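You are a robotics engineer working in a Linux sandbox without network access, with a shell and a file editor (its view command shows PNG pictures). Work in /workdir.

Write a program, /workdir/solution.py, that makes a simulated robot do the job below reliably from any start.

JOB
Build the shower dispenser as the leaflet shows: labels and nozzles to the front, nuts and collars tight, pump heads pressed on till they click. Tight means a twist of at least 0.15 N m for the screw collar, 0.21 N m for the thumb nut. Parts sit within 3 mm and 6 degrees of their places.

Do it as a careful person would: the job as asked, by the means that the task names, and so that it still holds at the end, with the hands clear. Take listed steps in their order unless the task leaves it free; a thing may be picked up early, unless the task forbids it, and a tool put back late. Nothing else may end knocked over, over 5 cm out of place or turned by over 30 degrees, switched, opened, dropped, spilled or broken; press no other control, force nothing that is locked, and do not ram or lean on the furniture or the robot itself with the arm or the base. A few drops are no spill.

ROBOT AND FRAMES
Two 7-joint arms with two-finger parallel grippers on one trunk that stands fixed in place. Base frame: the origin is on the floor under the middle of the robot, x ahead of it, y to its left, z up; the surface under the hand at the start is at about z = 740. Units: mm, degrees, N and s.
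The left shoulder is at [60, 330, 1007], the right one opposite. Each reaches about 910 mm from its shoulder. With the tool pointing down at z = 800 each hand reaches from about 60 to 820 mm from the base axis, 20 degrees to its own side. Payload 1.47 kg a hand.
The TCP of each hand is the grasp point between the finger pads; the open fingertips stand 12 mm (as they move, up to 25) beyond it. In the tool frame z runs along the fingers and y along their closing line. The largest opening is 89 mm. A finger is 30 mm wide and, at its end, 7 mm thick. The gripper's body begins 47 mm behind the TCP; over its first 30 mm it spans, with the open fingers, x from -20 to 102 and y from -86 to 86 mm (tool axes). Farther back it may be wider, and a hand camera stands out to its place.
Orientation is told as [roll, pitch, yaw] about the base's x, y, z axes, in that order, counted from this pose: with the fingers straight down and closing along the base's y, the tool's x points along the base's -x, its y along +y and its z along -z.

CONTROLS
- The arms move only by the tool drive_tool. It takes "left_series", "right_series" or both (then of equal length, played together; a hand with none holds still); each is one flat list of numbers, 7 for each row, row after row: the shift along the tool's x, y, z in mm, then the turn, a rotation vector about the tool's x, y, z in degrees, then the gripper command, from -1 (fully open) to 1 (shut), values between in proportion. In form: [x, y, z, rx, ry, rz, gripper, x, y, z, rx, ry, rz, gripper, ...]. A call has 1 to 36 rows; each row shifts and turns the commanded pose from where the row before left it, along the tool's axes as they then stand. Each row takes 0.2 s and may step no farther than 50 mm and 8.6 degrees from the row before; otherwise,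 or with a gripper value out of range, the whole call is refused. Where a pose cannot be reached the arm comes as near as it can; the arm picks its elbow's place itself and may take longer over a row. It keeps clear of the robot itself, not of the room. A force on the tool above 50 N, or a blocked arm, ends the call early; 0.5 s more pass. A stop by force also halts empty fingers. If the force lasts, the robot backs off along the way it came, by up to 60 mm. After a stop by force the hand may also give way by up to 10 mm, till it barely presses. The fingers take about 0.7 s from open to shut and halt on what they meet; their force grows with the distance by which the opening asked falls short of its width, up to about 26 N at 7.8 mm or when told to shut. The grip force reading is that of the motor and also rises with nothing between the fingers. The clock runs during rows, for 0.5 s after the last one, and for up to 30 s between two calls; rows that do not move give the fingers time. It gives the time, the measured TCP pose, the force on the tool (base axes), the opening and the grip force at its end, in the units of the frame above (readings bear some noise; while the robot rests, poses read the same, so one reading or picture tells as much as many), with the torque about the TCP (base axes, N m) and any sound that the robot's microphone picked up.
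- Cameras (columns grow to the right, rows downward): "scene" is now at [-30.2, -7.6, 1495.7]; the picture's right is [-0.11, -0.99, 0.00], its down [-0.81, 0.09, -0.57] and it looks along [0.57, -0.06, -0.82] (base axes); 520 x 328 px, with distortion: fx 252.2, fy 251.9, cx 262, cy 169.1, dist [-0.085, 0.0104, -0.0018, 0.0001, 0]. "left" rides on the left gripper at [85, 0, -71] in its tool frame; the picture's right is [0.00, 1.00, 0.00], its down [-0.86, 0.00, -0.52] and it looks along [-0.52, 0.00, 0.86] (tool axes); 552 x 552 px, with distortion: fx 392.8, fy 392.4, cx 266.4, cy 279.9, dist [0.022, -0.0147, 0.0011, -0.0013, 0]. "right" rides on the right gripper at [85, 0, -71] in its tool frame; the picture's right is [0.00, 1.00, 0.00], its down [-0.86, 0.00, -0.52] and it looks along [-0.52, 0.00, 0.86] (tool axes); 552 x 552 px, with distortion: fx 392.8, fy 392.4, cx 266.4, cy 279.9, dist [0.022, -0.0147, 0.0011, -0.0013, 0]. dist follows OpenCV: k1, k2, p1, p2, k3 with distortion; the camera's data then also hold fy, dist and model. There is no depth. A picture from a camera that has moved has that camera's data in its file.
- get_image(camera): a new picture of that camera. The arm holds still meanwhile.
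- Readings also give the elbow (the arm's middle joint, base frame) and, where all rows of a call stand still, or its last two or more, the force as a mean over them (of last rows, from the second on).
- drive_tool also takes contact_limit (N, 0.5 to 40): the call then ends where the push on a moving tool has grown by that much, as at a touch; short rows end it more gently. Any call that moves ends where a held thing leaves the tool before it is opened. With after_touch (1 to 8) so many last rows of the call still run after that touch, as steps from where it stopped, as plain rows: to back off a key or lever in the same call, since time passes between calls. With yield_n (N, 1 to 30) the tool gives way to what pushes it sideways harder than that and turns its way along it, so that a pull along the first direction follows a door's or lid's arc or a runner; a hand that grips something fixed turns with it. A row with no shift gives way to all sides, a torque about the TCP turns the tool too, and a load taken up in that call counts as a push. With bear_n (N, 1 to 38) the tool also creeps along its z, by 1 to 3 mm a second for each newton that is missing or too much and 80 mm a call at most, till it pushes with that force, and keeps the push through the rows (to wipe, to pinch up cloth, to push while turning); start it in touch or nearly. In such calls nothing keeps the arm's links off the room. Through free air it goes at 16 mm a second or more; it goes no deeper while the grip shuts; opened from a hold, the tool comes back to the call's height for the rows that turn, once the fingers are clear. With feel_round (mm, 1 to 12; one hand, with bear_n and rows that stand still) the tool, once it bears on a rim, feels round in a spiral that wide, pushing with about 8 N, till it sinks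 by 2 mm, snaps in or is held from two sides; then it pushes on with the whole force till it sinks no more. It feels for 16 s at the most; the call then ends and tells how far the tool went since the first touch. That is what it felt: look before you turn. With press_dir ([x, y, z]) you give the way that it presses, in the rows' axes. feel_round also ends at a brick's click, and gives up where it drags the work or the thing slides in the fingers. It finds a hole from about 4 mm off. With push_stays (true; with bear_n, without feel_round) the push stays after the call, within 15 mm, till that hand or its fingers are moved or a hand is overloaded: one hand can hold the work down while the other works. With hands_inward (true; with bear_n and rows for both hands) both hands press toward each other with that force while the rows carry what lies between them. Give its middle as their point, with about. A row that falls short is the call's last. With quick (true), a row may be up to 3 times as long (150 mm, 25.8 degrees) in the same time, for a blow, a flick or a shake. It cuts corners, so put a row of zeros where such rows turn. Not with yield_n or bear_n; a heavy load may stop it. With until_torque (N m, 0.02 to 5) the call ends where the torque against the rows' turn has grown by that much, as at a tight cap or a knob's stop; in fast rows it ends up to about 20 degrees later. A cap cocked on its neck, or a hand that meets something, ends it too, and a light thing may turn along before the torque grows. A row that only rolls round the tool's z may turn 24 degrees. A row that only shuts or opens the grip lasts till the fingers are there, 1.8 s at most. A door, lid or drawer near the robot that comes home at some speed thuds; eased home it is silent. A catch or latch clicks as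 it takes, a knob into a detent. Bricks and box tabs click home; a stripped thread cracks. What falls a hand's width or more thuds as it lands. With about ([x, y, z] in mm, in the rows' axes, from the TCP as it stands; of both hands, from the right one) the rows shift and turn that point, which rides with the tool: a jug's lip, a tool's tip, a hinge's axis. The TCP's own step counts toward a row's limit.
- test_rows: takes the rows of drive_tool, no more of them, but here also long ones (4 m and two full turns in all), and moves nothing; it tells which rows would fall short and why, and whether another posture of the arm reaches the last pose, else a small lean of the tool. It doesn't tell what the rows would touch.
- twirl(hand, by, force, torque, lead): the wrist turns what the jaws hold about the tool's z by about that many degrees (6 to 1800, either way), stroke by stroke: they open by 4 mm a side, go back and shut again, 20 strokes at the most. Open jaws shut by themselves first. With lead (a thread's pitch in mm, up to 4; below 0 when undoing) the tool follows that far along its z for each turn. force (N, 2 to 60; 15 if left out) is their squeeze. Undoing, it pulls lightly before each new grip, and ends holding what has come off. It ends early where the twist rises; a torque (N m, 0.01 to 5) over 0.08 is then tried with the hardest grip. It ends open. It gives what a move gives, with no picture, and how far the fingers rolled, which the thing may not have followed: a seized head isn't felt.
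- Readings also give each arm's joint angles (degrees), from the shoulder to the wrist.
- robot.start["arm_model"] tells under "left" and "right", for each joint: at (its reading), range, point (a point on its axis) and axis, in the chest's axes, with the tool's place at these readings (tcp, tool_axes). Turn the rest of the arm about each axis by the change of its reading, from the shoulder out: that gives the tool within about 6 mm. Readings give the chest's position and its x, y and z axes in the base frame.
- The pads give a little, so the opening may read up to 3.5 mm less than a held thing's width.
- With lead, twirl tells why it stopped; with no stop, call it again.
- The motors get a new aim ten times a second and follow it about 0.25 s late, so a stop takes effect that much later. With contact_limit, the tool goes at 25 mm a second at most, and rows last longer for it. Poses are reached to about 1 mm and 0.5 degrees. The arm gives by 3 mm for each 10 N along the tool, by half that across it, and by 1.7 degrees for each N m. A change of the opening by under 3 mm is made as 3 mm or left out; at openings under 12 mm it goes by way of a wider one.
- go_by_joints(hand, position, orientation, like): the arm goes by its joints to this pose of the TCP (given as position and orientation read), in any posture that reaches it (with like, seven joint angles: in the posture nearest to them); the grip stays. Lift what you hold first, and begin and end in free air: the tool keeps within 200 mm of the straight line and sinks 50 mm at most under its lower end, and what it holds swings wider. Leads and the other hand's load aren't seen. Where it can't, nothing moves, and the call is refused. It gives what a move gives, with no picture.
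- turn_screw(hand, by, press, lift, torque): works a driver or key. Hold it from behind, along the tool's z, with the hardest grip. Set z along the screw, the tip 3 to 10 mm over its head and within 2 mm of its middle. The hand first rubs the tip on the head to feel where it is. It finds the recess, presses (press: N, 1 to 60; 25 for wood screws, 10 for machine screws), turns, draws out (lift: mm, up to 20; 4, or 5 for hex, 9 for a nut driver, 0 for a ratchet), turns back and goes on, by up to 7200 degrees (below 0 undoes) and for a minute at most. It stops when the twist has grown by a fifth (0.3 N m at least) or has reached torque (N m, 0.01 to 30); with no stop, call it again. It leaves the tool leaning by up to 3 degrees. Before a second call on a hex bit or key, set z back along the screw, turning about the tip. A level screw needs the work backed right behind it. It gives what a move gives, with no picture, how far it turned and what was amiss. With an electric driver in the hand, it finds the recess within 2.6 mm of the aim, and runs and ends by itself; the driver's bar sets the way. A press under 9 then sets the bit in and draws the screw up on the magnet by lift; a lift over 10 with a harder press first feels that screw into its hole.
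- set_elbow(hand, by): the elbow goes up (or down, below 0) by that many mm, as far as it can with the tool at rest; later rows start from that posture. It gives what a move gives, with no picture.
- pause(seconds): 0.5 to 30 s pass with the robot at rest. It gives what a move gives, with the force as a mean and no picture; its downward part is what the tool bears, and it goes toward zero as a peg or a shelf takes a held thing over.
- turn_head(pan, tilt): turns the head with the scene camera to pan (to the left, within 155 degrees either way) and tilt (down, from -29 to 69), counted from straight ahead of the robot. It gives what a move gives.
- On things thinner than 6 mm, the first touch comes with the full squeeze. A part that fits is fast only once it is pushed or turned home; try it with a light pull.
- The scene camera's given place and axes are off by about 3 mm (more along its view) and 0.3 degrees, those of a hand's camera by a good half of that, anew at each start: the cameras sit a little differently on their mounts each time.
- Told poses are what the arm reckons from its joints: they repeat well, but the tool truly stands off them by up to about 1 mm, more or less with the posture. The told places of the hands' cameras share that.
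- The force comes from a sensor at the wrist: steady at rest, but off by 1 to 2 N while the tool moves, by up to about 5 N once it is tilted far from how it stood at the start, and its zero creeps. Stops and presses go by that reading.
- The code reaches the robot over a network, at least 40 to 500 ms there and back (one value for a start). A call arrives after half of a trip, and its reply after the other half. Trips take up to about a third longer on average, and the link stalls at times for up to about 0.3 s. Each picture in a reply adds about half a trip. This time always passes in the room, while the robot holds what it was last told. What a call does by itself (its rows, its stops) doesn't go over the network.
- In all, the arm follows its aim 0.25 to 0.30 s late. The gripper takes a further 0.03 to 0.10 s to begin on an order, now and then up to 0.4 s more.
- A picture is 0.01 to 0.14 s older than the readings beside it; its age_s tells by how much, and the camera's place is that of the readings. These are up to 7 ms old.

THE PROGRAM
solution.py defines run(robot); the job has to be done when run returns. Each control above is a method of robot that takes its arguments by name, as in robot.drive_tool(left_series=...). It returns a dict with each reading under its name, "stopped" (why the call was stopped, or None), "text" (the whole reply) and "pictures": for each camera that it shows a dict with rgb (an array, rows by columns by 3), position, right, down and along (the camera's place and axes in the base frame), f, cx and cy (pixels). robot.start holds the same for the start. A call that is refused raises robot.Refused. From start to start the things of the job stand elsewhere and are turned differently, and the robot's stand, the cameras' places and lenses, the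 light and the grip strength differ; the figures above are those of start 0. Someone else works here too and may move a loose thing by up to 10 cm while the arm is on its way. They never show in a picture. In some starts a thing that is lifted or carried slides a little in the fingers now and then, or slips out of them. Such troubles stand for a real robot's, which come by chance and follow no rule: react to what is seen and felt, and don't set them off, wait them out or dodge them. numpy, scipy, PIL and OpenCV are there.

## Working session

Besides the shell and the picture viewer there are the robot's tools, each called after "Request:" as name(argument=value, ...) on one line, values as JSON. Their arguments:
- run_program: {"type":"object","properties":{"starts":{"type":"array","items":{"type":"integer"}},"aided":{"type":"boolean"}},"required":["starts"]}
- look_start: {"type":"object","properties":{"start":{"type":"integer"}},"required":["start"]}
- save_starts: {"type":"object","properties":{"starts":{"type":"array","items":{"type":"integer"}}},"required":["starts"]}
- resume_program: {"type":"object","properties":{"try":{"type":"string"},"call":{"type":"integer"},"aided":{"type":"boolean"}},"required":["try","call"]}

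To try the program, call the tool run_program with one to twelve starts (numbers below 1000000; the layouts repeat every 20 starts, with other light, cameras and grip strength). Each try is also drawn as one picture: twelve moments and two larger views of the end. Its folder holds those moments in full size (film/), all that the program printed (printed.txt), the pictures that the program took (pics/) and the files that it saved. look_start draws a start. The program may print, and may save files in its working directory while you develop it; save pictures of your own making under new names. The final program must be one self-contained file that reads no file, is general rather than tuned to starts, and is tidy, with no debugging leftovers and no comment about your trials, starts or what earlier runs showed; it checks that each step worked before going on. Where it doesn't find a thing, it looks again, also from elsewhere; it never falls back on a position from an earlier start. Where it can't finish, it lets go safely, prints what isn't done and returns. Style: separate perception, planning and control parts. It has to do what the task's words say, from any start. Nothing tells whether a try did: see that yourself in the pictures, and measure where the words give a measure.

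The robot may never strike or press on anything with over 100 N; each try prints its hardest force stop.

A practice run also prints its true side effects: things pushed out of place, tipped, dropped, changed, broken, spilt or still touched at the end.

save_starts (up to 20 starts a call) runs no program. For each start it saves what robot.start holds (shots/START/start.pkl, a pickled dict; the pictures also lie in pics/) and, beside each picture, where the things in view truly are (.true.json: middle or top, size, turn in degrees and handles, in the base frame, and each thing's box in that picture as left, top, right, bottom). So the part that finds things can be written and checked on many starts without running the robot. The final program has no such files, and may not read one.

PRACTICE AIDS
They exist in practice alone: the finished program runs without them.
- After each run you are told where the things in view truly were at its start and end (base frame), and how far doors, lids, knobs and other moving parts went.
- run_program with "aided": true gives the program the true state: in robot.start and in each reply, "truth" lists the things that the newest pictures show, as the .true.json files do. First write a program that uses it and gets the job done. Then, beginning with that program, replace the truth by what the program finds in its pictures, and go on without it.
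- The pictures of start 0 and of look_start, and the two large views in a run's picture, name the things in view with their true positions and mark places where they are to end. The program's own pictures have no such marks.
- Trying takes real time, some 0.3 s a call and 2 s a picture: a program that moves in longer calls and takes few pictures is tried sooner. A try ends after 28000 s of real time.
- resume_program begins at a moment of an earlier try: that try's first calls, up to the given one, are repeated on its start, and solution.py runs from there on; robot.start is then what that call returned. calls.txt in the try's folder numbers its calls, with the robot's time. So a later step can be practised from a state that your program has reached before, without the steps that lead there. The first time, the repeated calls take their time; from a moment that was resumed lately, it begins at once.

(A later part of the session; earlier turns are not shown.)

```bash
cd /workdir; cat src/d_planning.py src/e_control.py
```

```text
# ======================================================================================
# Planning
# ======================================================================================

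HOVER = 50.0        # the hand looks at a thing from this far above its grasp
CEILING = 1100.0    # at this height the hand clears everything
STRETCH = 642.0     # the farthest that a wrist gets from its shoulder


def shoulder(hand):
    return np.array([60.0, SIDE[hand] * 330.0, 1007.0])


def parked(hand):
    return tool_frame((330, SIDE[hand] * 480, CEILING), yaw=SIDE[hand] * 70)


def wrist(hand, tool):
    """Where the wrist's middle joint is, seen from the shoulder."""
    back = tool[:3, 3] - 247 * tool[:3, 2] - shoulder(hand)
    return back - 76 * unit(back - (back @ tool[:3, 2]) * tool[:3, 2])


def wound_yaw(hand, tool):
    """The tool's yaw, counted within the turn that the wrist has, and how far it is from its stops."""
    side, bearing = SIDE[hand], heading(tool[:3, 3] - 247 * tool[:3, 2] - shoulder(hand))
    wound = side * (heading(tool[:3, 1]) - 90 - bearing) % 360
    return bearing + side * wound, min(wound, 360 - wound)


def spare_reach(hand, tool):
    """How far the pose is within the arm's reach; below zero if it is not."""
    joint = wrist(hand, tool)
    return min(STRETCH - norm(joint), (norm(joint[:2]) - 135) / 3, 3 * (wound_yaw(hand, tool)[1] - 12))


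def suits_twirling(hand, tool):
    """Whether an arm has room for strokes about a pose, or at least no less than the other arm."""
    spare = {each: STRETCH - norm(wrist(each, tool)) for each in SIDE}
    return spare[hand] > min(35, max(spare.values()) - 15)


def sweep(hand, start, end, step=20.0, turn=10.0):
    """Poses along the straight way between two poses, turning the way that the wrist can."""
    yaws = [wound_yaw(hand, pose)[0] for pose in (start, end)]
    leans = [frame(turn=(0, 0, -yaw))[:3, :3] @ pose[:3, :3] for yaw, pose in zip(yaws, (start, end))]
    lean = Rotation.from_matrix(leans[1] @ leans[0].T).as_rotvec(degrees=True)
    way = end[:3, 3] - start[:3, 3]
    count = int(np.ceil(max(norm(way) / step, (abs(yaws[1] - yaws[0]) + norm(lean)) / turn, 1)))
    poses = []
    for share in np.arange(1, count + 1) / count:
        pose = frame(start[:3, 3] + share * way, (0, 0, np.interp(share, (0, 1), yaws))) @ frame(turn=share * lean)
        pose[:3, :3] = pose[:3, :3] @ leans[0]
        poses.append(pose)
    return poses


def winding(hand, start, corners, step=28.0, turn=8.0):
    """Poses along a route."""
    return [pose for a, b in zip([start, *corners], corners) for pose in sweep(hand, a, b, step, turn)]


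def hand_hulls(opening, kind=None, hold=None):
    """The hand's bodies, with that of a held thing, in the tool's frame."""
    load = [Hull(apply(inv(hold), kind.corners))] if kind else []
    return finger_hulls(round(opening)) + BODY_HULLS + load


class Room:
    """The known things, as points to keep clear of."""

    FAR = 30.0
    MARGIN = 22.0   # a travelling hand keeps this far from everything

    def __init__(self, things):
        self.points = np.vstack([apply(thing.pose, thing.kind.skin) for thing in things] + [np.zeros((1, 3))])

    def gap(self, tool, hulls):
        """The least distance from the hulls to the things, up to FAR."""
        corners = apply(tool, np.vstack([hull.corners for hull in hulls]))
        points = self.points[self.points[:, 2] > corners[:, 2].min() - self.FAR]
        points = points[((points > corners.min(0) - self.FAR) & (points < corners.max(0) + self.FAR)).all(1)]
        points, gap = apply(inv(tool), points), self.FAR
        for hull in hulls:
            near = points[((points > hull.low - gap) & (points < hull.high + gap)).all(1)]
            gap = min(gap, hull.distance(near).min()) if len(near) else gap
            if gap < 0:
                break
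        return gap

    def gap_going_down(self, tool, hulls):
        """The least distance on the way straight down to a pose."""
        gap = self.FAR
        for height in (0, 12, 25, 40, 60, 85, 115):
            gap = min(gap, self.gap(raised(tool, height), hulls)) if gap > 0 else gap
        return gap

    def is_clear(self, hand, tool, hulls, margin=MARGIN):
        """Whether the hand can travel through a pose."""
        return spare_reach(hand, tool) > -4 and height_of(tool, hulls) > margin and self.gap(tool, hulls) > margin

    def route(self, hand, start, end, hulls):
        """The corners of the lowest clear way up, across and down; None if there is none."""
        for level in np.arange(min(start[2, 3], end[2, 3]), CEILING + 30, 15):
            up, down = (raised(pose, max(level - pose[2, 3], 0)) for pose in (start, end))
            if not (self.is_clear(hand, up, hulls) and self.is_clear(hand, down, hulls)):
                continue
            straight = sweep(hand, up, down)
            middle = straight[(len(straight) - 1) // 2]
            for pull in (0, 100, -120, 200, -240):
                via = frame((-pull, 0, 0)) @ middle
                if all(self.is_clear(hand, pose, hulls) for pose in sweep(hand, up, via) + sweep(hand, via, down)):
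                    return [up, via, down, end]
        return None

    def climb(self, hand, start, via, end, hulls):
        """The corners of the way over a pose that rises only where it has to; None if there is none."""
        first = [start, *sweep(hand, start, via)]
        track, levels = first + sweep(hand, via, end), [start[2, 3] + self.MARGIN + 2]
        for pose in track:
            margin = min(self.MARGIN, 15 + norm((pose - start)[:2, 3]) / 5, 8 + norm((pose - end)[:2, 3]) / 5)
            clear = (level for level in np.arange(levels[-1], CEILING + 30, 10)
                     if self.is_clear(hand, at_level(pose, level), hulls, margin))
            levels.append(next(clear, None))
            if levels[-1] is None:
                return None
        levels = levels[2:] + [max(levels[-1], end[2, 3])]
        bends = np.flatnonzero(np.abs(np.diff(levels, 2)) > 1) + 1
        return [at_level(track[i], levels[i]) for i in sorted({0, len(first) - 1, *bends, len(track) - 1})] + [end]

    def low_routes(self, hand, start, end, hulls):
        """Routes that keep low and over the bare table, the best first: a thing that slips should land well."""
        def exposure(corners):
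            poses = winding(hand, start, corners, 10)
            below = footprints.query([apply(pose, hulls[-1].corners.mean(0))[:2] for pose in poses])[0]
            return sum(max(height_of(pose, hulls) - 30, 10) for pose in poses) + 25 * np.sum(below < 40)

        footprints = cKDTree(self.points[:, :2])
        straight, routes = sweep(hand, start, end), []
        for share, pull in itertools.product((0, 0.25, 0.5, 0.75, 1), (0, 60, 120, 180, -90)):
            via = frame((-pull, 0, 0)) @ straight[int(share * (len(straight) - 1))]
            routes.append(self.climb(hand, start, via, end, hulls))
        return sorted(filter(None, routes), key=exposure)


def height_of(tool, hulls):
    """How far the lowest corner of the hulls is above the table."""
    return min(apply(tool, hull.corners)[:, 2].min() for hull in hulls) - TABLE


@dataclass
class Stance:
    """A hand at a thing, about to take it or to let it go."""
    hand: str
    grasp: Grasp
    pose: np.ndarray    # the thing's
    opening: float
    cost: float

    @property
    def tool(self):
        return self.pose @ self.grasp.hold


def best_stance(room, hand, grasp, goals, lift, facing=None):
    """The best way, if any, for a hand to have a grasp on a thing at one of the goals (cost, pose)."""
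    options = []
    for cost, pose in goals:
        tool = pose @ grasp.hold
        if abs(tool[2, 1]) > 0.3 or tool[2, 2] > 0:
            continue
        spare = min(spare_reach(hand, tool), spare_reach(hand, raised(tool, lift)))
        if spare > 0:
            yaw = heading(tool[:3, 1]) - 90
            askew = abs(wrapped(yaw - facing)) / 60 if facing is not None else abs(wrapped(yaw)) / 180
            options.append((cost + askew + 20 * abs(tool[2, 1]) + max(25 - spare, 0) / 8, pose))
    best = None
    for cost, pose in sorted(options, key=lambda option: option[0]):
        if best and best.cost <= cost:
            break
        tool = pose @ grasp.hold
        if height_of(tool, finger_hulls(round(grasp.width))) < 0.7 or height_of(tool, BODY_HULLS) < 6:
            continue
        for play in (14, 9, 5):
            gap = min(room.gap_going_down(tool, finger_hulls(round(grasp.width + play))),
                      room.gap_going_down(tool, BODY_HULLS) - 3)
            total = cost + (14 - play) / 5 + max(5 - gap, 0)
            if gap > 0.3 and (not best or total < best.cost):
                best = Stance(hand, grasp, pose, grasp.width + play, total)
            if gap > 5:
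                break
    return best


def equivalents(kind, pose):
    """The goals that are as good as a pose."""
    return [(0.0, pose @ alike) for alike in kind.alike]


def seatings(kind, pose, grasp):
    """The goals for fitting a thing with a grasp."""
    return equivalents(kind, pose) if grasp.firm else []


def landings(kind, rest, places, grasp):
    """The goals from which a thing so grasped can be let go, to come to rest at one of the places."""
    pose = min((rest.pose @ alike for alike in kind.alike),
               key=lambda pose: 5 * abs((pose @ grasp.hold)[2, 1]) + (pose @ grasp.hold)[2, 2])
    closing, options = (pose @ grasp.hold)[:3, 1], []
    for lean in np.linspace(-rest.slack, rest.slack, 13) if abs(closing[2]) < 0.3 else []:
        leaning = frame(turn=lean * closing) @ pose
        leaning = raised(leaning, TABLE - apply(leaning, kind.corners)[:, 2].min())
        tool = leaning @ grasp.hold
        drop = max(1 - height_of(tool, finger_hulls(round(grasp.width))), 7 - height_of(tool, BODY_HULLS), 0)
        if drop < 10 and tool[2, 2] < 0:
            options.append((abs(lean) / 6 + drop / 2, raised(leaning, drop - TABLE)))
    if not options:
        return []
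    cost, leaning = min(options, key=lambda option: option[0])
    return [(cost, place @ leaning) for place in places]


@dataclass
class Plan:
    """How one hand takes a thing from where it is to somewhere else."""
    thing: Thing
    pick: Stance
    place: Stance
    lift: float         # the carry ends this far above the place
    approach: list
    carry: list

    @property
    def cost(self):
        return self.pick.grasp.cost + self.pick.cost + self.place.cost


@dataclass
class Shove:
    """How shut fingers push or drag a thing that cannot be grasped where it lies."""
    hand: str
    start: np.ndarray   # the tool's pose behind the thing, or a little into its top
    way: np.ndarray
    approach: list


class Planner:
    """Finds ways to move one thing among the others."""

    def __init__(self, things, thing):
        self.thing, self.kind, self.things = thing, thing.kind, things
        self.room, self.picks = Room([other for other in things if other is not thing]), {}

    def pick(self, hand, grasp):
        if (hand, grasp) not in self.picks:
            goals = equivalents(self.kind, self.thing.pose)
            self.picks[hand, grasp] = best_stance(self.room, hand, grasp, goals, HOVER)
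        return self.picks[hand, grasp]

    def approach(self, hand, tool, opening):
        return Room(self.things).route(hand, parked(hand), raised(tool, HOVER), hand_hulls(opening))

    def transfers(self, goals_for, lift, facing):
        """Pairs of stances that take the thing to one of the goals for its grasps, the best first."""
        waiting = []
        for grasp in self.kind.grasps:
            while waiting and waiting[0][0] < grasp.cost + 3:
                yield waiting.pop(0)[1:]
            goals = goals_for(grasp) if any(self.picks.get((hand, grasp), True) for hand in SIDE) else []
            for hand in SIDE if goals else []:
                pick = self.pick(hand, grasp)
                place = pick and best_stance(self.room, hand, grasp, goals, lift, facing)
                if place:
                    far = norm(self.thing.pose[:2, 3] - shoulder(hand)[:2]) / 300
                    waiting.append((grasp.cost + pick.cost + place.cost + far, pick, place))
            waiting.sort(key=lambda entry: entry[0])
        yield from (entry[1:] for entry in waiting)

    def plans(self, goals_for, lift, facing=None):
        """The ways, with their routes, to take the thing to one of the goals, the best first."""
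        for pick, place in itertools.islice(self.transfers(goals_for, lift, facing), 40):
            hulls = hand_hulls(pick.grasp.width, self.kind, pick.grasp.hold)
            carry = self.room.route(pick.hand, pick.tool, raised(place.tool, lift), hulls)
            approach = carry and self.approach(pick.hand, pick.tool, pick.opening)
            if approach:
                yield Plan(self.thing, pick, place, lift, approach, carry)

    def to_seat(self, seat, step):
        """The ways to take the thing to its seat."""
        goals_for = functools.partial(seatings, self.kind, raised(seat, step.loose))
        return self.plans(goals_for, step.entry - step.loose + 25, heading(seat[:3, 0]))

    def is_handy(self, seat, step):
        """Whether the thing can well be taken from where it is to its seat."""
        plan = next(self.to_seat(seat, step), None)
        return plan is not None and plan.cost < self.kind.grasps[0].cost + (9 if self.thing.lean < 5 else 30)

    def to_open_place(self, world, later, seat, step):
        """Ways to put the thing down in the open, if possible so that it is handy once the later things stand."""
        kind, others = self.kind, [other for other in later if other is not self.thing]
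        spots = free_spots(world, self.things + later, self.thing)
        for choosy, rest, spot in itertools.product((True, False), kind.rests, spots):
            places = [frame(spot, (0, 0, yaw)) for yaw in range(0, 360, 45)]
            if not rest.slack or not next(self.plans(functools.partial(landings, kind, rest, places), 25), None):
                continue
            if choosy:
                places = [place for place in places
                          if Planner(others, Thing(kind, place @ rest.pose)).is_handy(seat, step)]
            yield from itertools.islice(self.plans(functools.partial(landings, kind, rest, places), 25), 6)

    def ways_out(self, world, length=45.0):
        """Level shifts that take the thing away from its neighbours, the best first."""
        skin = apply(self.thing.pose, self.kind.skin[::3])
        tree = cKDTree(self.room.points[self.room.points[:, 2] > self.thing.foot + 2])
        ways = [apply(frame(turn=(0, 0, bearing)), (length, 0, 0)) for bearing in range(0, 360, 30)]
        gaps = np.array([[tree.query(skin + share * way)[0].min() for share in (0, 0.2, 0.5, 1)] for way in ways])
        return [ways[i] for i in np.argsort(-gaps.sum(1))
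                if gaps[i].min() > min(gaps[i, 0] - 1.5, 10) and world.inside_table(skin + ways[i]).min() > 20]

    def shoves(self, world):
        """Ways to push the thing out of a tight place from behind, or to drag it by its top."""
        thing, hulls, itself = self.thing, hand_hulls(0), Room([self.thing])
        for way, lean, yaw in itertools.product(self.ways_out(world), (0, -20, 20, -40, 40), range(0, 360, 30)):
            tool = tool_frame((0, 0, 0), 0, lean, yaw) @ frame((15 * np.sign(lean), 0, -tip_reach(0)))
            behind = (frame((*(thing.centre - share * way)[:2], thing.foot + 1.5)) @ tool
                      for share in np.arange(0, self.kind.radius + 35, 3) / norm(way))
            starts = [next((start for start in behind if itself.gap_going_down(start, hulls[:6]) > 2.5), None)]
            if thing.kind in (BAR, *TAGS.values()) and abs(thing.pose[2, :3]).max() > 0.95:
                starts.append(frame((*thing.centre[:2], 2 * thing.centre[2] - thing.foot - 2.5)) @ tool)
            for start, hand in itertools.product(starts, SIDE):
                if start is not None and self.can_shove(hand, start, way, hulls):
                    approach = self.approach(hand, start, 0)
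                    if approach:
                        yield Shove(hand, start, way, approach)

    def can_shove(self, hand, start, way, hulls):
        poses = [frame(share * way) @ start for share in (0, 0.25, 0.5, 0.75, 1)]
        return (all(spare_reach(hand, pose) > 10 and self.room.gap(pose, hulls) > 0.8 for pose in poses)
                and all(self.room.gap_going_down(pose, hulls) > 0.8 for pose in (poses[0], poses[-1])))


def free_spots(world, things, thing, count=3):
    """Open places on the table, in good reach, to put a thing down for a new grasp."""
    spots = grid(np.arange(260, 640, 15), np.arange(-480, 481, 15), [TABLE])
    points = Room([other for other in things if other is not thing]).points
    room = world.inside_table(spots) + 10
    for height in (0, 30, 60):
        high = points[points[:, 2] > TABLE + height, :2]
        room = np.minimum(room, cKDTree(high).query(spots[:, :2])[0] - height) if len(high) else room
    room -= thing.kind.radius
    worth = np.minimum(room, 55) - norm(spots - (400, 0, TABLE), axis=1) / 20 - norm(spots - thing.centre, axis=1) / 40
    worth[room < 12] = -np.inf
    found = []
    while len(found) < count and np.isfinite(worth.max()):
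        found.append(spots[worth.argmax()])
        worth[norm(spots - found[-1], axis=1) < 90] = -np.inf
    return found


def viewpoints(things, target, bearing, height):
    """Hands with routes to look down at a thing, with the camera about toward the bearing."""
    room, hulls, point = Room([*things, target]), hand_hulls(WIDEST), target.centre
    top = np.r_[point[:2], max(apply(target.pose, target.kind.corners)[:, 2].max(), point[2] + 10)]
    hands = sorted(SIDE, key=lambda hand: norm(point - shoulder(hand)))
    for away, turn, higher in itertools.product((110, 40), (0, 25, -25, 50, -50), (0, 50, 100)):
        eye = point + apply(frame(turn=(0, 0, bearing + turn)), (away, 0, height + higher))
        if any(solid.hides(apply(inv(other.pose), eye), apply(inv(other.pose), [top]), 4)
               for other in things if norm(other.centre - point) > 1 for solid in other.kind.solids):
            continue
        for pitch, hand in itertools.product((0, 20, -20), hands):
            tool = tool_frame(eye, 0, pitch, bearing + turn + 180) @ frame(-CAMERA_MOUNT[:3, 3])
            is_aimed = unit(point - eye) @ (tool @ CAMERA_MOUNT)[:3, 2] > 0.88
            if is_aimed and spare_reach(hand, tool) > 0 and room.gap(tool, hulls) > 25:
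                route = room.route(hand, parked(hand), tool, hulls)
                if route:
                    yield hand, route


# ======================================================================================
# Control
# ======================================================================================

def row_steps(start, poses, step, turn=8.0):
    """The shifts and turns, along the tool's axes, that lead through the poses in small steps."""
    steps = []
    for pose in poses:
        change = inv(start) @ pose
        spin = turn_of(change)
        count = int(np.ceil(max(norm(change[:3, 3]) / step, norm(spin) / turn, 1) - 1e-6))
        steps += [[*(change[:3, 3] @ frame(turn=spin * i / count)[:3, :3] / count), *(spin / count)]
                  for i in range(count)]
        start = pose
    return steps


class Arm:
    """One arm, with its gripper and its camera."""

    ELBOW_UP = [-29, -30, 0, 125, 0, 85, -139]

    def __init__(self, robot, hand):
        self.robot, self.hand = robot, hand
        self.mount, self.table_colour = CAMERA_MOUNT, None
        self.grip, self.heard, self.is_parked = -1.0, "", False
        self.note(robot.start)
        self.aim = self.tool

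    def note(self, reply):
        """Takes the readings from a reply."""
        self.tool = tool_frame(reply[self.hand + "_position"], *reply[self.hand + "_orientation"])
        self.opening = reply[self.hand + "_gripper_width"]
        self.force = np.array(reply[self.hand + "_force"], float)
        self.heard += str(reply.get("heard") or "")
        return reply

    def series(self, steps):
        return {self.hand + "_series": [float(value) for step in steps for value in (*step, self.grip)]}

    def drive(self, poses, step=30.0, **options):
        """Moves through the poses. Tells whether a touch ended the move."""
        steps, self.is_parked = row_steps(self.aim, poses, step), False
        for first in range(0, len(steps), 36):
            stopped = self.note(self.robot.drive_tool(**self.series(steps[first:first + 36]), **options))["stopped"]
            if stopped:
                self.aim = self.tool
                if "as much as was asked" not in stopped:
                    raise Trouble(f"the {self.hand} arm {stopped}")
                return True
        self.aim = poses[-1]
        return False

    def can_follow(self, corners):
        """Whether the robot itself finds every pose along the corners in reach."""
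        steps = row_steps(self.aim, winding(self.hand, self.aim, corners, 250, 60), 1000, 180)
        try:
            return "fall short" not in self.robot.test_rows(**self.series(steps[:36]))["text"]
        except self.robot.Refused:
            return False

    def travel(self, corners):
        """Goes through free air along a route."""
        self.drive(winding(self.hand, self.aim, corners))
        self.pause()
        distance, angle = gap_between(self.tool, corners[-1])
        if distance > 8 or angle > 4:
            raise Trouble(f"the {self.hand} arm ended {distance:.0f} mm and {angle:.0f} degrees short of its pose")

    def pause(self):
        self.note(self.robot.pause(seconds=0.5))

    def stop(self):
        """Takes where the tool is for its aim."""
        self.pause()
        self.aim = self.tool

    def settle(self, pose, within=0.5):
        """Makes a short move through free air, and corrects it by the readings."""
        for _ in range(4):
            distance, angle = gap_between(self.tool, pose)
            if distance < within and angle < 0.25:
                return
            self.aim = self.tool
            self.drive([pose], 12)

    def feel(self, pose, limit=4.0, step=1.5):
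        """Moves slowly toward a pose. Tells whether it touched something."""
        return self.drive([pose], step, contact_limit=limit)

    def feel_round(self, force):
        """Bears down and feels round in a spiral. Tells whether the held thing has sunk into a hole."""
        down = (-self.tool[2, :3]).tolist()
        reply = self.robot.drive_tool(**self.series([[0] * 6] * 5), bear_n=force, feel_round=2.5, press_dir=down)
        self.note(reply)
        self.aim = self.tool
        trace("felt", reply["stopped"])  #DEV
        return "it sank" in (reply["stopped"] or "")

    def back_off(self, height):
        self.drive([raised(self.aim, height)], 12)

    def open(self, opening=WIDEST):
        self.grip = max(1 - 2 * opening / WIDEST, -1.0)
        self.drive([self.aim] * 2)

    def shut(self):
        self.grip = 1.0
        self.drive([self.aim] * 3)

    def twirl(self, by, lead, torque):
        """Turns what is between the jaws. Gives why it stopped, if it did, and how far the fingers rolled."""
        reply = self.note(self.robot.twirl(hand=self.hand, by=by, force=15, torque=torque, lead=lead))
        self.aim, self.grip = self.tool, 1 - 2 * self.opening / WIDEST
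        return reply["stopped"], abs(reply.get("fingers rolled", by))

    def park(self, corners):
        """Goes out of the way along a route, and takes up the posture with the elbow up."""
        self.drive(corners)
        self.open()
        home = parked(self.hand)
        try:
            self.note(self.robot.go_by_joints(hand=self.hand, position=home[:3, 3].tolist(),
                                              orientation=[0, 0, SIDE[self.hand] * 70], like=self.ELBOW_UP))
        except self.robot.Refused:
            self.pause()
        self.aim, self.is_parked = self.tool, True

    def photo(self):
        """A picture from the arm at rest, with the tool's pose and the opening."""
        self.pause()
        return self.robot.get_image(camera=self.hand)["pictures"][self.hand], self.tool, self.opening

    def view_of(self, picture, tool, opening):
        return View(picture, tool @ self.mount).without(tool, finger_hulls(round(opening)))

    def look(self):
        view = self.view_of(*self.photo())
        view.classify(self.table_colour)
        return view

    def scan(self, places):
        """Takes pictures from above the places, given as (x, y, yaw) for the left hand."""
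        side, photos = SIDE[self.hand], []
        for x, y, yaw in places:
            self.travel([tool_frame((x, side * y, CEILING - 20), yaw=side * yaw)])
            photos.append(self.photo())
        self.park(winding(self.hand, self.aim, [parked(self.hand)]))
        if self.table_colour is None:
            self.mount = camera_mount([photo[0] for photo in photos])
            self.table_colour = table_colour([self.view_of(*photo) for photo in photos])
        views = [self.view_of(*photo) for photo in photos]
        for view in views:
            view.classify(self.table_colour)
        return views
```

```bash
cd /workdir; sed -n 1,260p src/f_job.py
```

```text
# ======================================================================================
# The job
# ======================================================================================

FIRST_SCAN = ((300, 350, 20), (470, 350, 15), (640, 350, 15), (640, 110, 0), (470, 110, 0), (300, 110, 0))
SECOND_SCAN = ((230, 480, 90), (420, 560, 130), (600, 420, 180), (620, 140, 180), (450, 140, 180), (450, 360, 180),
               (250, 250, 90), (220, 60, 0))
SEEN = 0.4          # this share of a thing's edges has to show in a close picture
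ATTEMPTS = 12       # for each step, counting those that only move its part to a better place
SEARCHES = 3        # a step is given up when its part has been looked for in vain so often

# From try to try at a seat: the shifts along the pads, where the camera tells least, and across them.
# A part that swings is not dragged round to find its seat, so it gets more tries.
NUDGES = grid((0, -2.5, 2.5, 0, -4.5, 4.5), [0])
FINE_NUDGES = sorted(grid(both_ways(0, 1.8, 3.6, 5.4), both_ways(0, 1.2)), key=lambda shift: norm(shift * (1, 3.2)))


class Job:
    """Finds the parts and fits them one by one, looking and feeling whether each step has worked."""

    def __init__(self, robot):
        self.robot, self.steps = robot, leaflet_steps()
        self.arms = {hand: Arm(robot, hand) for hand in SIDE}
        self.world, self.views = None, []
        self.in_doubt = True        # whether things may have moved since the table was looked over
        self.room_made = False
        self.plan, self.hold = None, None   # what a hand is about, and the tool's pose in the held thing's frame
        self.tried = collections.Counter()              # how often each grasp has failed in this step
        self.examined = collections.defaultdict(list)   # where each kind of thing has been looked for in vain
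        self.searches = 0

    # ---------------------------------------------------------------- what is where

    @property
    def base(self):
        return self.world.of(BASE)[0]

    def built(self):
        return self.world.of(BASE) + [step.part for step in self.steps if step.part]

    def loose(self, kind):
        return [thing for thing in self.world.of(kind) if thing not in self.built()]

    def seat(self, step):
        """Where the part of a step belongs, centred on the part that it goes on."""
        seat = self.base.pose @ frame(step.seat)
        if step.on and step.on.part:
            seat[:2, 3] = apply(step.on.part.pose, (0, 0, step.on.kind.corners[:, 2].max()))[:2]
        return seat

    def missing(self):
        return [kind for kind, count in STOCK.items() for _ in range(count - len(self.world.of(kind)))]

    def survey(self, step):
        """Looks over the whole table, and from other sides too if something is missing."""
        laid_out = not (self.world and self.world.of(BASE))
        self.views.clear()
        for scan in (FIRST_SCAN, SECOND_SCAN):
            self.views += [view for arm in self.arms.values() for view in arm.scan(scan)]
            self.world = self.world or World(self.views)
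            if laid_out:
                scene = View(self.robot.get_image(camera="scene")["pictures"]["scene"])
                scene.classify(table_colour([scene]))
                self.world.take_stock(self.views, scene)
            else:
                self.follow_changes(step)
            trace("survey", len(self.world.things), [kind.name for kind in self.missing()])  #DEV
            if not self.missing():
                break
        if not self.world.of(BASE):
            raise Trouble("the base is not to be seen")
        self.in_doubt = self.room_made = False

    def follow_changes(self, step):
        """Forgets the things that are no longer where they were, and looks for them."""
        built = self.built()
        if not self.world.still_shows(self.base, self.views):
            self.world.find_again(built, self.views)
        for thing in self.world.besides(*built):
            if thing.kind not in (LEAFLET, BAR_REST) and not self.world.still_shows(thing, self.views):
                self.world.forget(thing)
        for kind in self.missing():
            self.seek(kind, step)

    def special_places(self, kind, step):
        """Guesses at a thing that is in its holder, or on its seat."""
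        heights = np.unique([0, step.loose, step.entry])[::-1] if kind is step.kind else []
        return self.world.in_holder(kind) + [Thing(kind, raised(self.seat(step), height)) for height in heights]

    def seek(self, kind, step):
        """Looks for a thing that has fallen or been moved: examines the likeliest places, and others next time."""
        places, examined = self.special_places(kind, step), self.examined[kind]
        dump("seek", self.world, kind=kind.name, special=places, far=self.views)  #DEV
        guesses = ranked(places + self.world.lying_anyhow(kind, self.views), self.views, self.world.things, World.LEVEL)
        guesses = [(merit * (2 if place_of(guess, places) else 1), guess) for merit, guess in guesses
                   if merit > World.ENOUGH / 4 and self.world.has_room_for(guess, places)]
        guesses.sort(key=lambda entry: -entry[0])
        fresh = (entry for entry in guesses if all(norm(entry[1].centre - place) > 25 for place in examined))
        for merit, guess in itertools.islice(fresh, 3 if kind is step.kind else 1):
            trace("seek", kind.name, merit * 100, guess.centre, guess.lean)  #DEV
            if self.examine(guess, step):
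                return examined.clear()
            examined.append(guess.centre)

    def examine(self, guess, step):
        """Looks from several sides at where a thing may be. Adds it to the world if it is there."""
        views = [view for bearing in (180, 60, -60) for view in self.look_from(guess, bearing, 170)]
        nearby = [other for other in self.special_places(guess.kind, step) if norm(other.centre - guess.centre) < 40]
        return bool(views) and self.world.identify(guess, nearby, views, self.views)

    def look_from(self, thing, bearing, height):
        """Has a parked hand take a picture of a thing, with the camera toward the bearing."""
        for hand, route in itertools.islice(viewpoints(self.world.things, thing, bearing, height), 6):
            arm = self.arms[hand]
            if arm.can_follow(route):
                arm.travel(route)
                view = arm.look()
                self.withdraw(arm, thing)
                return [view]
        return []

    def read_label(self, thing):
        """Finds where a thing has its label, looking at further sides if need be."""
        views = list(self.views)
        for turn in range(4):
            sides = find_label(thing, views, self.world.things)
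            if not sides:
                return
            toward = sum(sides[:2]) if turn == 0 else sides[turn % len(sides)]
            views += self.look_from(thing, heading(toward), 200)
        find_label(thing, views, self.world.things)

    def sight(self, thing, views, spread):
        """Finds a thing anew in close pictures; the last of them has to show it."""
        others = self.world.besides(thing)
        fit = fit_closely(thing, views, others, spread)
        last = fit_thing(Thing(thing.kind, fit.pose), views[-1:], others, (0.5, 0.5, 0.5, 0, 0, 0), (2,))
        trace(f"sight {fit.support:.2f} {last.support:.2f} {last.count}", change(thing.pose, fit.pose))  #DEV
        if last.support < SEEN:
            self.world.forget(thing)
            raise Trouble(f"the {thing.kind.name} is no longer where it was")
        thing.pose = kept_level(thing.pose, fit, views[-1])

    def find_seat(self, step, views):
        """Measures the dispenser, and the part that the step's part goes on, in close pictures."""
        built = self.built()
        before = self.base.pose  #DEV
        fit = fit_together(built, views, self.world.besides(*built), (1.5, 1.5, 1.5, 0, 0, 0.3))
        trace(f"built {fit.support:.2f} {fit.count}", change(before, fit.pose))  #DEV
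        if fit.support < SEEN * 0.8 and fit.count > 100:
            raise Trouble("the dispenser is no longer where it was")
        if step.on:
            fit = fit_thing(step.on.part, views, self.world.things, (1, 1, 1, 0, 0, 0), (6, 4, 3, 2, 2))
            trace(f"on {fit.support:.2f} {fit.count}", change(step.on.part.pose, fit.pose)[:3], change(step.on.part.pose, kept_level(step.on.part.pose, fit, views[-1]))[:2])  #DEV
            step.on.part.pose = kept_level(step.on.part.pose, fit, views[-1])

    # ---------------------------------------------------------------- taking and carrying

    def workable(self, candidates):
        """The first of the plans that has not failed before, and that the arm can follow from where it is."""
        for plan in itertools.islice(candidates, 25):
            route = [*plan.approach, plan.pick.tool, *plan.carry, plan.place.tool]
            if self.tried[plan.pick.hand, plan.pick.grasp] < 2 and self.arms[plan.pick.hand].can_follow(route):
                return plan
            trace("short", plan.pick.hand)  #DEV
        return None

    def take(self, plan):
        """Grasps a thing, looking at it from above and from close by."""
        arm, thing, grasp = self.arms[plan.pick.hand], plan.thing, plan.pick.grasp
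        self.plan, thing.pose = plan, plan.pick.pose
        turning = 0 if thing.kind.period == ROUND and abs(thing.pose[2, 2]) > 0.99 else 4
        arm.travel(plan.approach)
        arm.open(plan.pick.opening)
        views = []
        for spread in (3, 2):
            views.append(arm.look())
            self.sight(thing, views, (spread, spread, 2, 0, 0, turning))
            arm.settle(raised(thing.pose @ grasp.hold, HOVER - 15))
        if arm.feel(thing.pose @ grasp.hold, step=3) and arm.tool[2, 3] > (thing.pose @ grasp.hold)[2, 3] + 3.5:
            self.world.forget(thing)
            raise Trouble(f"something is in the way of the fingers at the {thing.kind.name}")
        self.sight(thing, views + [arm.look()], (1, 1, 2, 0, 0, turning))
        arm.settle(thing.pose @ grasp.hold, 1.0)
        arm.shut()
        self.world.forget(thing)
        trace("width", arm.opening, change(thing.pose @ grasp.hold, arm.tool, arm.tool))  #DEV
        if not -4 < arm.opening - grasp.width < 2.5:
            raise Trouble(f"the fingers missed the {thing.kind.name}")
        view = arm.look()
        self.hold = inv(fit_gripped(thing, grasp, view, arm.tool, self.world.things)) @ arm.tool
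        return arm

    def lift_out(self, arm, height):
        if arm.feel(raised(arm.aim, height), 12, 3):
            self.hold = None
            raise Trouble(f"the {self.plan.thing.kind.name} does not come free")

    def carry(self, arm):
        """Lifts the held thing, gently at first, and takes it to above its place."""
        plan = self.plan
        hulls = hand_hulls(plan.pick.grasp.width, plan.thing.kind, plan.pick.grasp.hold)
        routes = Room(self.world.things).low_routes(arm.hand, arm.aim, plan.carry[-1], hulls)
        route = next(filter(arm.can_follow, routes), plan.carry)
        trace("route", np.array([pose[:3, 3] for pose in route]).round().astype(int).tolist())  #DEV
        self.lift_out(arm, min(route[0][2, 3] - arm.aim[2, 3], 18))
        arm.travel([raised(arm.aim, route[0][2, 3] - arm.aim[2, 3]), *route])

    def check_hold(self, arm):
        """Looks where the held thing is in the fingers. Gives the view of what lies beyond it."""
        thing, view = self.plan.thing, arm.look()
        thing.pose = arm.tool @ inv(self.hold)
        fit = fit_held(thing, view, arm.tool, self.world.things)
        if arm.opening < 3 or fit.support < SEEN / 2:
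            raise Trouble(f"the {thing.kind.name} is not in the fingers as it was")
        thing.pose, self.hold = fit.pose, inv(fit.pose) @ arm.tool
        return view.without(thing.pose, thing.kind.solids)

    def let_go(self, arm, opening=None):
        """Counts the held thing among the resting ones again, and opens the fingers."""
        thing = self.plan.thing
        thing.pose, self.hold = arm.tool @ inv(self.hold), None
        self.world.things.append(thing)
        if opening:
            arm.open(opening)
        return thing

    def withdraw(self, arm, *guesses):
        """Parks an empty hand."""
        if not arm.is_parked:
            room = Room([*self.world.things, *guesses])
            route = room.route(arm.hand, arm.aim, parked(arm.hand), hand_hulls(arm.opening))
            arm.park(winding(arm.hand, arm.aim, route or [raised(arm.aim, 100), parked(arm.hand)]))

    def put_down(self, arm, stance):
        """Lowers the held thing from above a pose till it touches, and lets it go."""
        goal = stance.pose @ self.hold
        arm.settle(raised(goal, 20))
        arm.feel(raised(goal, -2.5), 4, 2)
        thing = self.let_go(arm, stance.opening)
        thing.pose[2, 3] = stance.pose[2, 3]
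        arm.back_off(HOVER)
        self.withdraw(arm)
        return thing

    def relay(self, plan, step):
        """Takes a thing to an open place on the table."""
        trace("RELAY", plan.thing.kind.name, plan.pick.hand, plan.cost, plan.thing.centre, plan.thing.lean, plan.place.pose[:3, 3], Thing(None, plan.place.pose).lean)  #DEV
        arm = self.take(plan)
        self.carry(arm)
        self.check_hold(arm)
        thing = self.put_down(arm, plan.place)
        if thing.lean > 2 or thing.pose[2, 3] > TABLE + 0.5:
            self.world.forget(thing)
            self.examine(thing, step)

    def shove(self, thing, shove, step):
        """Pushes or drags a thing out of a tight place with shut fingers, and looks where it has got to."""
```

```bash
cd /workdir; sed -n 260,500p src/f_job.py; cat dev/h.py
```

```text
        """Pushes or drags a thing out of a tight place with shut fingers, and looks where it has got to."""
        trace("SHOVE", thing.kind.name, shove.hand, thing.centre, shove.start[:3, 3], shove.start[:3, 2], shove.way)  #DEV
        arm = self.arms[shove.hand]
        arm.shut()
        arm.travel(shove.approach)
        arm.feel(shove.start, 5, 2)
        arm.feel(frame(shove.way) @ arm.aim, 12, 3)
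        arm.back_off(HOVER)
        self.withdraw(arm)
        self.world.forget(thing)
        self.examine(Thing(thing.kind, frame(shove.way) @ thing.pose), step)

    # ---------------------------------------------------------------- fitting a part

    def lower_in(self, arm, step, goal, nudge):
        """Lowers the held part onto its seat, feeling round where it is caught. Tells whether it went in."""
        def height():
            return arm.tool[2, 3] - goal[2, 3]

        def is_home(slack=step.slack):
            trace(f"touch h={height():.1f}", (arm.tool - goal)[:2, 3], arm.force, arm.heard)  #DEV
            return "snap" in arm.heard if step.clicks else height() < step.loose + slack

        arm.heard = ""
        arm.settle(frame(nudge @ [np.cross(goal[:3, 1], UP), goal[:3, 1]]) @ raised(goal, height()), 0.5)
        for _ in range(3):
            for limit in (7, 18) if step.clicks else (3.5, 8):
                arm.feel(raised(arm.aim, goal[2, 3] - 2 - 0.6 * limit - arm.aim[2, 3]), limit)
                if is_home():
                    return True
            before = height()
            if step.kind.swings or (step.clicks and before < 2.5):
                return step.clicks
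            is_in_hole = arm.feel_round(20 if step.clicks else 9)
            if is_home() or (is_in_hole and before - height() < 1 and is_home(2 * step.slack)):
                return True
            if not is_in_hole or before - height() < 2:
                break
        return False

    def put_in(self, arm, step, alike, is_on_seat):
        """Brings the held part onto its seat, with a new look before each try. Gives the tool's goal."""
        views = []
        for turn, nudge in enumerate(FINE_NUDGES if step.kind.swings else NUDGES):
            for above in (5,) if turn else () if is_on_seat else (25, 5):
                aim = raised(self.seat(step) @ alike @ self.hold, step.entry + above)
                if aim[2, 3] > arm.tool[2, 3] + 3:
                    self.lift_out(arm, aim[2, 3] - arm.tool[2, 3])
                arm.settle(aim, 1.5)
                views = views[-1:] + [self.check_hold(arm)]
                self.find_seat(step, views)
            goal = self.seat(step) @ alike @ self.hold
            if Room(self.built()).gap(raised(goal, step.loose), hand_hulls(arm.opening)) < -1:
                raise Trouble(f"the {step.name} has shifted too far in the fingers")
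            if self.lower_in(arm, step, goal, nudge):
                return goal
        raise Trouble(f"the {step.name} does not go in")

    def tighten(self, arm, step, height):
        """Screws a nut or collar down till the twist has risen to its torque."""
        turns_left = (height + 4) / step.lead * 360
        while turns_left > 0:
            stopped, rolled = arm.twirl(float(np.clip(turns_left, 60, 1800)), step.lead, step.torque)
            trace("twirl", stopped, rolled, arm.tool[2, 3], arm.heard)  #DEV
            if stopped and "torque asked for" in stopped:
                return
            if stopped and rolled < 100:
                break
            turns_left -= max(rolled, 200)
        raise Trouble(f"the {step.name} does not get tight")

    def fit_part(self, plan, step):
        """Takes a part to its place and makes it fast, or leaves that to the hand that reaches it better."""
        trace("PLAN", step.name, plan.pick.hand, plan.cost, plan.thing.centre, plan.thing.lean, "tilt", np.degrees(np.arcsin(plan.place.tool[2, 0])))  #DEV
        alike = inv(raised(self.seat(step), step.loose)) @ plan.place.pose
        distance, angle = gap_between(plan.pick.pose, plan.place.pose)
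        is_on_seat = distance < step.loose + 3 and angle < 10
        arm = self.take(plan)
        if not is_on_seat:
            self.carry(arm)
        goal = self.put_in(arm, step, alike, is_on_seat)
        height = max(arm.tool[2, 3] - goal[2, 3], 0)
        from_above = self.seat(step) @ alike @ step.kind.grasps[0].hold
        if step.torque and not is_on_seat and not suits_twirling(arm.hand, from_above):
            self.let_go(arm, plan.place.opening)
            arm.back_off(HOVER)
            return self.withdraw(arm)
        is_from_above = gap_between(arm.tool, raised(from_above, height))[0] < 2
        part = self.let_go(arm, None if step.torque and is_from_above else plan.place.opening)
        if step.torque and not is_from_above:
            arm.back_off(25)
            arm.settle(raised(from_above, height + 25))
            arm.feel(raised(from_above, height), step=3)
        if step.torque:
            self.tighten(arm, step, height)
        arm.back_off(HOVER - 15)
        self.confirm(step, part, alike, arm.look())
        self.withdraw(arm)

    def confirm(self, step, part, alike, view):
        """Counts a part as fitted if a close picture shows it in its place."""
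        built = self.built()
        part.pose = self.seat(step) @ alike
        fit_together(built, [view], self.world.besides(*built), (1.5, 1.5, 1.5, 0, 0, 0.3))
        part.pose = self.seat(step) @ alike
        fit = fit_closely(part, [view], self.world.things, (1, 1, 3, 0, 0, 3 * (step.kind is HEAD)))
        trace(f"confirm {fit.support:.2f} {fit.count}", change(part.pose, fit.pose))  #DEV
        distance, angle = gap_between(part.pose, fit.pose)
        if fit.support < SEEN or distance > 4:
            self.world.forget(part)
            raise Trouble(f"the {step.name} does not sit in its place")
        part.pose = kept_level(part.pose, fit, view)
        if angle > 4.5:
            raise Trouble(f"the {step.name} sits askew")
        step.part = part

    def check_nozzle(self, step):
        """Looks again whether a head points to the front: it turns at a touch."""
        for view in self.look_from(step.part, heading(-step.part.pose[:3, 0]), 130):
            part, step.part = step.part, None
            self.confirm(step, part, np.eye(4), view)

    # ---------------------------------------------------------------- the whole

    def make_room(self, step):
        """Moves into the open a small part that could not be grasped beside the finished dispenser."""
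        for kind in (COLLAR, HEAD):
            its_step = [other for other in self.steps if other.kind is kind][-1]
            earlier, seat = self.steps[:self.steps.index(its_step)], self.seat(its_step)
            gone = {one.kind for one in earlier} - {kind}
            for thing in self.loose(kind):
                later = [other for other in self.world.things if other.kind not in gone]
                later += [Thing(one.kind, self.seat(one)) for one in earlier]
                if not Planner(later, thing).is_handy(seat, its_step):
                    ways = Planner(self.world.things, thing).to_open_place(self.world, later, seat, its_step)
                    plan = self.workable(ways)
                    if plan:
                        self.relay(plan, step)
        self.room_made = True

    def do_step(self, step):
        """One attempt at a step: it fits the part, or moves it to where it can be grasped better."""
        if self.in_doubt or not self.loose(step.kind):
            self.survey(step)
        if step.kind in BOTTLES.values() and not self.room_made:
            self.make_room(step)
        things, seat = self.loose(step.kind), self.seat(step)
        self.searches = 0 if things else self.searches + 1
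        if not things:
            raise Trouble(f"no {step.kind.name} is to be found")
        for thing in things:
            if thing.kind.label and not thing.front_known:
                self.read_label(thing)
        on_seat = [thing for thing in things if norm((thing.centre - apply(seat, thing.kind.centre))[:2]) < 30]
        planners = {thing: Planner(self.world.things, thing) for thing in on_seat or things}
        firsts = [next(planner.to_seat(seat, step), None) for thing, planner in planners.items()
                  if thing.front_known or not thing.kind.label]
        for first in sorted(filter(None, firsts), key=lambda plan: plan.cost):
            plan = self.workable(planners[first.thing].to_seat(seat, step))
            if plan:
                return self.fit_part(plan, step)
        for thing in sorted(planners, key=lambda thing: thing.lean):
            plan = self.workable(planners[thing].to_open_place(self.world, self.world.things, seat, step))
            if plan:
                return self.relay(plan, step)
        for thing, planner in planners.items():
            for shove in itertools.islice(planner.shoves(self.world), 10):
                if self.arms[shove.hand].can_follow([*shove.approach, shove.start]):
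                    return self.shove(thing, shove, step)
        self.tried.clear()
        self.world.things = self.world.besides(*things)
        raise Trouble(f"there is no way to take the {step.kind.name} to its place")

    def put_back(self, arm):
        """Returns the held thing to where it was taken from."""
        plan = self.plan
        hulls = hand_hulls(arm.opening, plan.thing.kind, self.hold)
        route = Room(self.world.things).route(arm.hand, arm.aim, raised(plan.pick.tool, plan.lift), hulls)
        if route is None:
            raise Trouble(f"there is no way back with the {plan.thing.kind.name}")
        self.lift_out(arm, route[0][2, 3] - arm.aim[2, 3])
        arm.travel(route)
        arm.feel(raised(plan.pick.tool, 20), step=3)
        self.put_down(arm, plan.pick)

    def recover(self, arm):
        """After trouble: puts back what a hand holds, and parks it."""
        for last_resort in (False, True, True):
            try:
                if arm.is_parked:
                    break
                arm.stop()
                if self.hold is not None and arm.opening > 3 and not last_resort:
                    self.put_back(arm)
                else:
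                    arm.open(min(arm.opening + 8, WIDEST))
                    self.withdraw(arm)
            except (Trouble, self.robot.Refused) as trouble:
                print(f"Trouble: {trouble}.")

    def attempt(self, action, step):
        """Does something toward a step, and tidies up after trouble."""
        self.plan = self.hold = None
        try:
            action(step)
        except (Trouble, self.robot.Refused) as trouble:
            print(f"Trouble: {trouble}.")
            for arm in self.arms.values():
                self.recover(arm)
            if self.plan:
                self.tried[self.plan.pick.hand, self.plan.pick.grasp] += 1
            self.in_doubt = True

    def finish(self, step):
        """Works at a step till it is done, or the attempts are used up. Tells whether it is done."""
        self.tried.clear()
        self.examined.clear()
        for _ in range(ATTEMPTS):
            if not step.part and self.searches < SEARCHES:
                self.attempt(self.do_step, step)
        return step.part is not None

    def build(self):
        for arm in self.arms.values():
            arm.park([raised(arm.aim, CEILING - arm.aim[2, 3]), parked(arm.hand)])
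        if all(self.finish(step) for step in self.steps):
            for step in (step for step in self.steps if step.kind is HEAD):
                self.attempt(self.check_nozzle, step)
                self.finish(step)


def run(robot):
    job = Job(robot)
    job.build()
    undone = [step.name for step in job.steps if not step.part]
    print("Not done: " + ", ".join(undone) + "." if undone else "The dispenser is built.")
import sys,glob,pickle,time,os; sys.path.insert(0,'/workdir/dev')
from lg import load,pics,tile,bgr
exec(''.join(open(f).read() for f in sorted(glob.glob('/workdir/src/[a-z]_*.py'))+['/workdir/dev/rec.py']))
np.set_printoptions(suppress=True,precision=2,linewidth=170)
def tool_of(r,h): return tool_frame(r[h+'_position'],*r[h+'_orientation'])
def hand_view(pic,tool,mount,w):
    v=View(pic,tool@mount).without(tool,finger_hulls(round(w))); v.tool=tool; v.w=w; return v
_S=None
def survey(s):
    global _S
    _S=_S or pickle.load(open('/workdir/dev/set.pkl','rb')); d=_S[s]
    M={h:camera_mount([p['pic'] for p in d['pics'] if p['hand']==h][:6]) for h in SIDE}
    V=[View(p['pic']) if p['hand']=='scene' else hand_view(p['pic'],tool_of(p['r'],p['hand']),M[p['hand']],p['r'][p['hand']+'_gripper_width']) for p in d['pics']]
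    for v,p in zip(V,d['pics']): v.camera=p['hand']
    for c in ('scene','left','right'):
        W=[v for v in V if v.camera==c]; tab=table_colour(W)
        for v in W: v.classify(tab)
    return V,truth_things(d['truth'])
def truth_things(tr):
    out=[]; C={'shampoo':'orange','conditioner':'green','body':'blue'}
    for t in tr:
        n=t['name']; c=C.get(n.split()[0]); x,y,z=t['centre']; yaw=t['yaw']+90
        k=BOTTLES[c] if 'bottle' in n else TAGS[c] if n.endswith(' tag') else {'locking bar':BAR,'thumb nut':NUT,'screw collar':COLLAR,'pump head':HEAD,'pump insert':INSERT}.get(n)
        if k is None: continue
        T=frame((x,y,t['foot_top_z'][0]),(0,0,yaw))
        if k is HEAD: T=T@frame((10.5,0,0))
        if k is BAR: T[2,3]=t['centre'][2]-2.2
        th=Thing(k,T); th.t=t; out.append(th)
    return out
def oldviews(run):
    return [hand_view(l['pic'],l['tool'],l['mount'],l['w']) for l in pickle.load(open(sorted(glob.glob(f'/workdir/runs/{run}*'))[0]+'/views.pkl','rb'))]
def draw(view,things,others=(),scale=3,box=None,gain=1.4,mask=False,centre=None,flip=True):
    im=(255*(view.smooth[...,::-1]/64/255.)**(1/gain)).astype(np.uint8)
    if mask: im=np.where(view.open[...,None]>0,im,(im//2+np.array([90,0,0],np.uint8)))
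    im=cv2.resize(im,None,fx=scale,fy=scale,interpolation=cv2.INTER_CUBIC)
    for t in things:
        E=visible_edges(t,view,[o for o in list(others)+list(things) if o is not t])
        for p in (view.project(apply(t.pose,E[:,:3]))+0.5)*scale-0.5: cv2.circle(im,(int(p[0]*16),int(p[1]*16)),14,(0,0,255),-1,cv2.LINE_AA,4)
    if box:
        c=(view.project(things[0].centre if centre is None else centre)+.5)*scale; im=cv2.getRectSubPix(im,(box,box),(float(c[0]),float(c[1])))
    return im[::-1,::-1].copy() if flip else im
def show(ims,cols,n=None,labels=None): cv2.imwrite('/workdir/v/a.png',tile(ims,cols,n or ims[0].shape[1],labels))
def pz(T): return np.r_[T[:3,3],turn_of(T)]
def calib(make,p0,cases,steps,spread,rounds=4,reach=3,sig=0.6,verbose=True):
    """cases: list of [pose, views, others]"""
    p=np.array(p0,float); steps=np.array(steps,float)
    def cost(k):
        tot=0;n=0
        for pose,views,others in cases:
            for v in views:
                E=visible_edges(Thing(k,pose),v,others)
                if not len(E): continue
                E=moved_edges(pose,E); px,ac,st=find_edges(v,E,reach); m=((v.project(E[:,:3])-px)*ac).sum(1)
                tot+=(np.minimum(st/5,1)*(np.exp(-.5*(m/sig)**2)+.3*np.exp(-.5*(m/(4*sig))**2))).sum(); n+=len(m)
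        return tot/n
    for r in range(rounds):
        k=make(*p)
        for c in cases: c[0]=fit_thing(Thing(k,c[0]),c[1],c[2],spread,(max(reach,3),2,2)).pose
        best=cost(k)
        for i in np.flatnonzero(steps):
            for sgn in (1,-1):
                moved=False
                for _ in range(8):
                    q=p.copy(); q[i]+=sgn*steps[i]; c=cost(make(*q))
                    if c<=best: break
                    p,best,moved=q,c,True
                if moved: break
        if verbose: print(r,round(best,3),p)
        if r%2: steps/=2
    return p

PAL={'table':(140,180,200),'pale':(255,255,255),'dark':(0,0,0),'wood':(30,70,130),'brass':(0,230,230),'orange':(0,120,255),'green':(0,200,0),'blue':(255,60,0)}
def toneimg(t): return np.clip(sum(t[k][...,None]/255.*np.array(c) for k,c in PAL.items()),0,255).astype(np.uint8)

def runviews(run,classify=True):
    L=load(run); M={h:camera_mount([p['pic'] for p in pics(L) if p['hand']==h][:6]) for h in SIDE}; V=[]
    for p in pics(L):
        v=View(p['pic']) if p['hand']=='scene' else hand_view(p['pic'],tool_of(p['r'],p['hand']),M[p['hand']],p['r'][p['hand']+'_gripper_width'])
        v.camera=p['hand']; v.call=p['i']; v.truth=p['truth']; V.append(v)
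    if classify:
        for c in {v.camera for v in V}:
            W=[v for v in V if v.camera==c]; tab=table_colour(W[:6])
            for v in W: v.classify(tab)
    return V

KINDS={k.name:k for k in [BASE,LEAFLET,BAR,NUT,INSERT,COLLAR,HEAD,STAND,RACK,BAR_REST,*BOTTLES.values(),*TAGS.values()]}
def found_world(s):
    th,table=pickle.load(open('/workdir/dev/found.pkl','rb'))[s]; W=World.__new__(World); W.table=table; W.things=[Thing(KINDS[n],p,True) for n,p in th]; return W

def topview(things,centre,half=150,n=470,tools=()):
    im=np.full((n,n,3),225,np.uint8); k=n/2/half
    def P(p): return np.int32(np.c_[n/2-(p[:,1]-centre[1])*k,n/2-(p[:,0]-centre[0])*k])
    S=sorted([(apply(t.pose,s.corners),s.tone) for t in things for s in t.kind.solids],key=lambda a:a[0][:,2].max())
    for c,tone in S:
        h=cv2.convexHull(P(c)); cv2.fillConvexPoly(im,h,PAL.get(tone,(150,150,150)) if tone!='dark' else (70,70,70)); cv2.polylines(im,[h],True,(0,0,0),1)
    for T,hulls in tools:
        for h in hulls: cv2.polylines(im,[cv2.convexHull(P(apply(T,h.corners)))],True,(0,0,255),1)
    return im

def state_world():
    th,table=pickle.load(open('/workdir/dev/state.pkl','rb')); W=World.__new__(World); W.table=table; W.things=[Thing(KINDS[n],p,True) for n,p in th]; return W

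def callviews(run,calls,classify=True):
    """views of the given get_image calls only (low memory)"""
    f=open(rundir(run)+'/log.pkl','rb'); first={'left':[],'right':[]}; want={}; i=-1; last=None
    while i<max(calls):
        try: n,kw,r=pickle.load(f)
        except EOFError: break
        i+=1
        if n=='get_image' and kw['camera'] in first:
            h=kw['camera']; item=(r['pictures'][h],tool_of(last,h),last[h+'_gripper_width'])
            if len(first[h])<6: first[h].append(item)
            if i in calls: want[i]=(h,item)
        elif isinstance(r,dict) and 'left_position' in r: last=r
    M={h:camera_mount([p[0] for p in first[h]]) for h in SIDE if first[h]}
    C={h:table_colour([hand_view(p[0],p[1],M[h],p[2]) for p in first[h]]) for h in M}
    out={}
    for i,(h,p) in want.items():
        v=hand_view(p[0],p[1],M[h],p[2]); v.camera=h; v.call=i; v.mount=M[h]
        if classify: v.classify(C[h])
        out[i]=v
    return out
def crop(v,centre,box=300,scale=3): return draw(v,[],scale=scale,box=box,centre=np.array(centre,float))

def rundir(run):
    return '/workdir/runs/'+run if os.path.isdir('/workdir/runs/'+run) else sorted(glob.glob(f'/workdir/runs/{run}*'))[0]
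def dumps(run):
    f=open(rundir(run)+'/dumps.pkl','rb'); out=[]
    while True:
        try: out.append(pickle.load(f))
        except EOFError: return out
def thing_of(t): return Thing(KINDS[t[0]],t[1],True)
def case(run,call,what):
    d=[d for d in dumps(run) if d['call']==call and d['what']==what][-1]
    W=World.__new__(World); W.table=d['table']; W.things=[thing_of(t) for t in d['things']]
    V=callviews(run,d['far']+d.get('views',[])); d=dict(d,W=W,far=[V[i] for i in d['far']],views=[V[i] for i in d.get('views',[])],special=[thing_of(t) for t in d['special']])
    if 'rough' in d: d['rough']=thing_of(d['rough'])
    else: d['kind']=KINDS[d['kind']]
    return d
def tonecrop(v,p,box=260,scale=2):
    c=(v.project(np.array(p,float))+.5)*scale; im=cv2.resize(toneimg(v.tones),None,fx=scale,fy=scale); return cv2.getRectSubPix(im,(box,box),(float(c[0]),float(c[1])))[::-1,::-1]
def nearest_views(V,p,n):
    V=sorted([v for v in V if v.shows(np.array([p],float))[0]],key=lambda v:norm(v.eye-p))[:n]
    return V+[V[-1]]*(n-len(V))

def settled(kind,pose):
    """the rest that a thing let go at this pose falls into"""
    up=pose[2,:3]; best=max((r.pose@a for r in kind.rests if not r.above for a in kind.alike),key=lambda p:p[2,:3]@up)
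    d=pose[:3,:3]@best[2,:3]; ax=np.cross(d,UP); ang=np.degrees(np.arctan2(norm(ax),d[2])); c=apply(pose,kind.centre)
    P=frame(c,unit(ax)*ang)@frame(-c)@pose
    return raised(P,TABLE-apply(P,kind.corners)[:,2].min())
```

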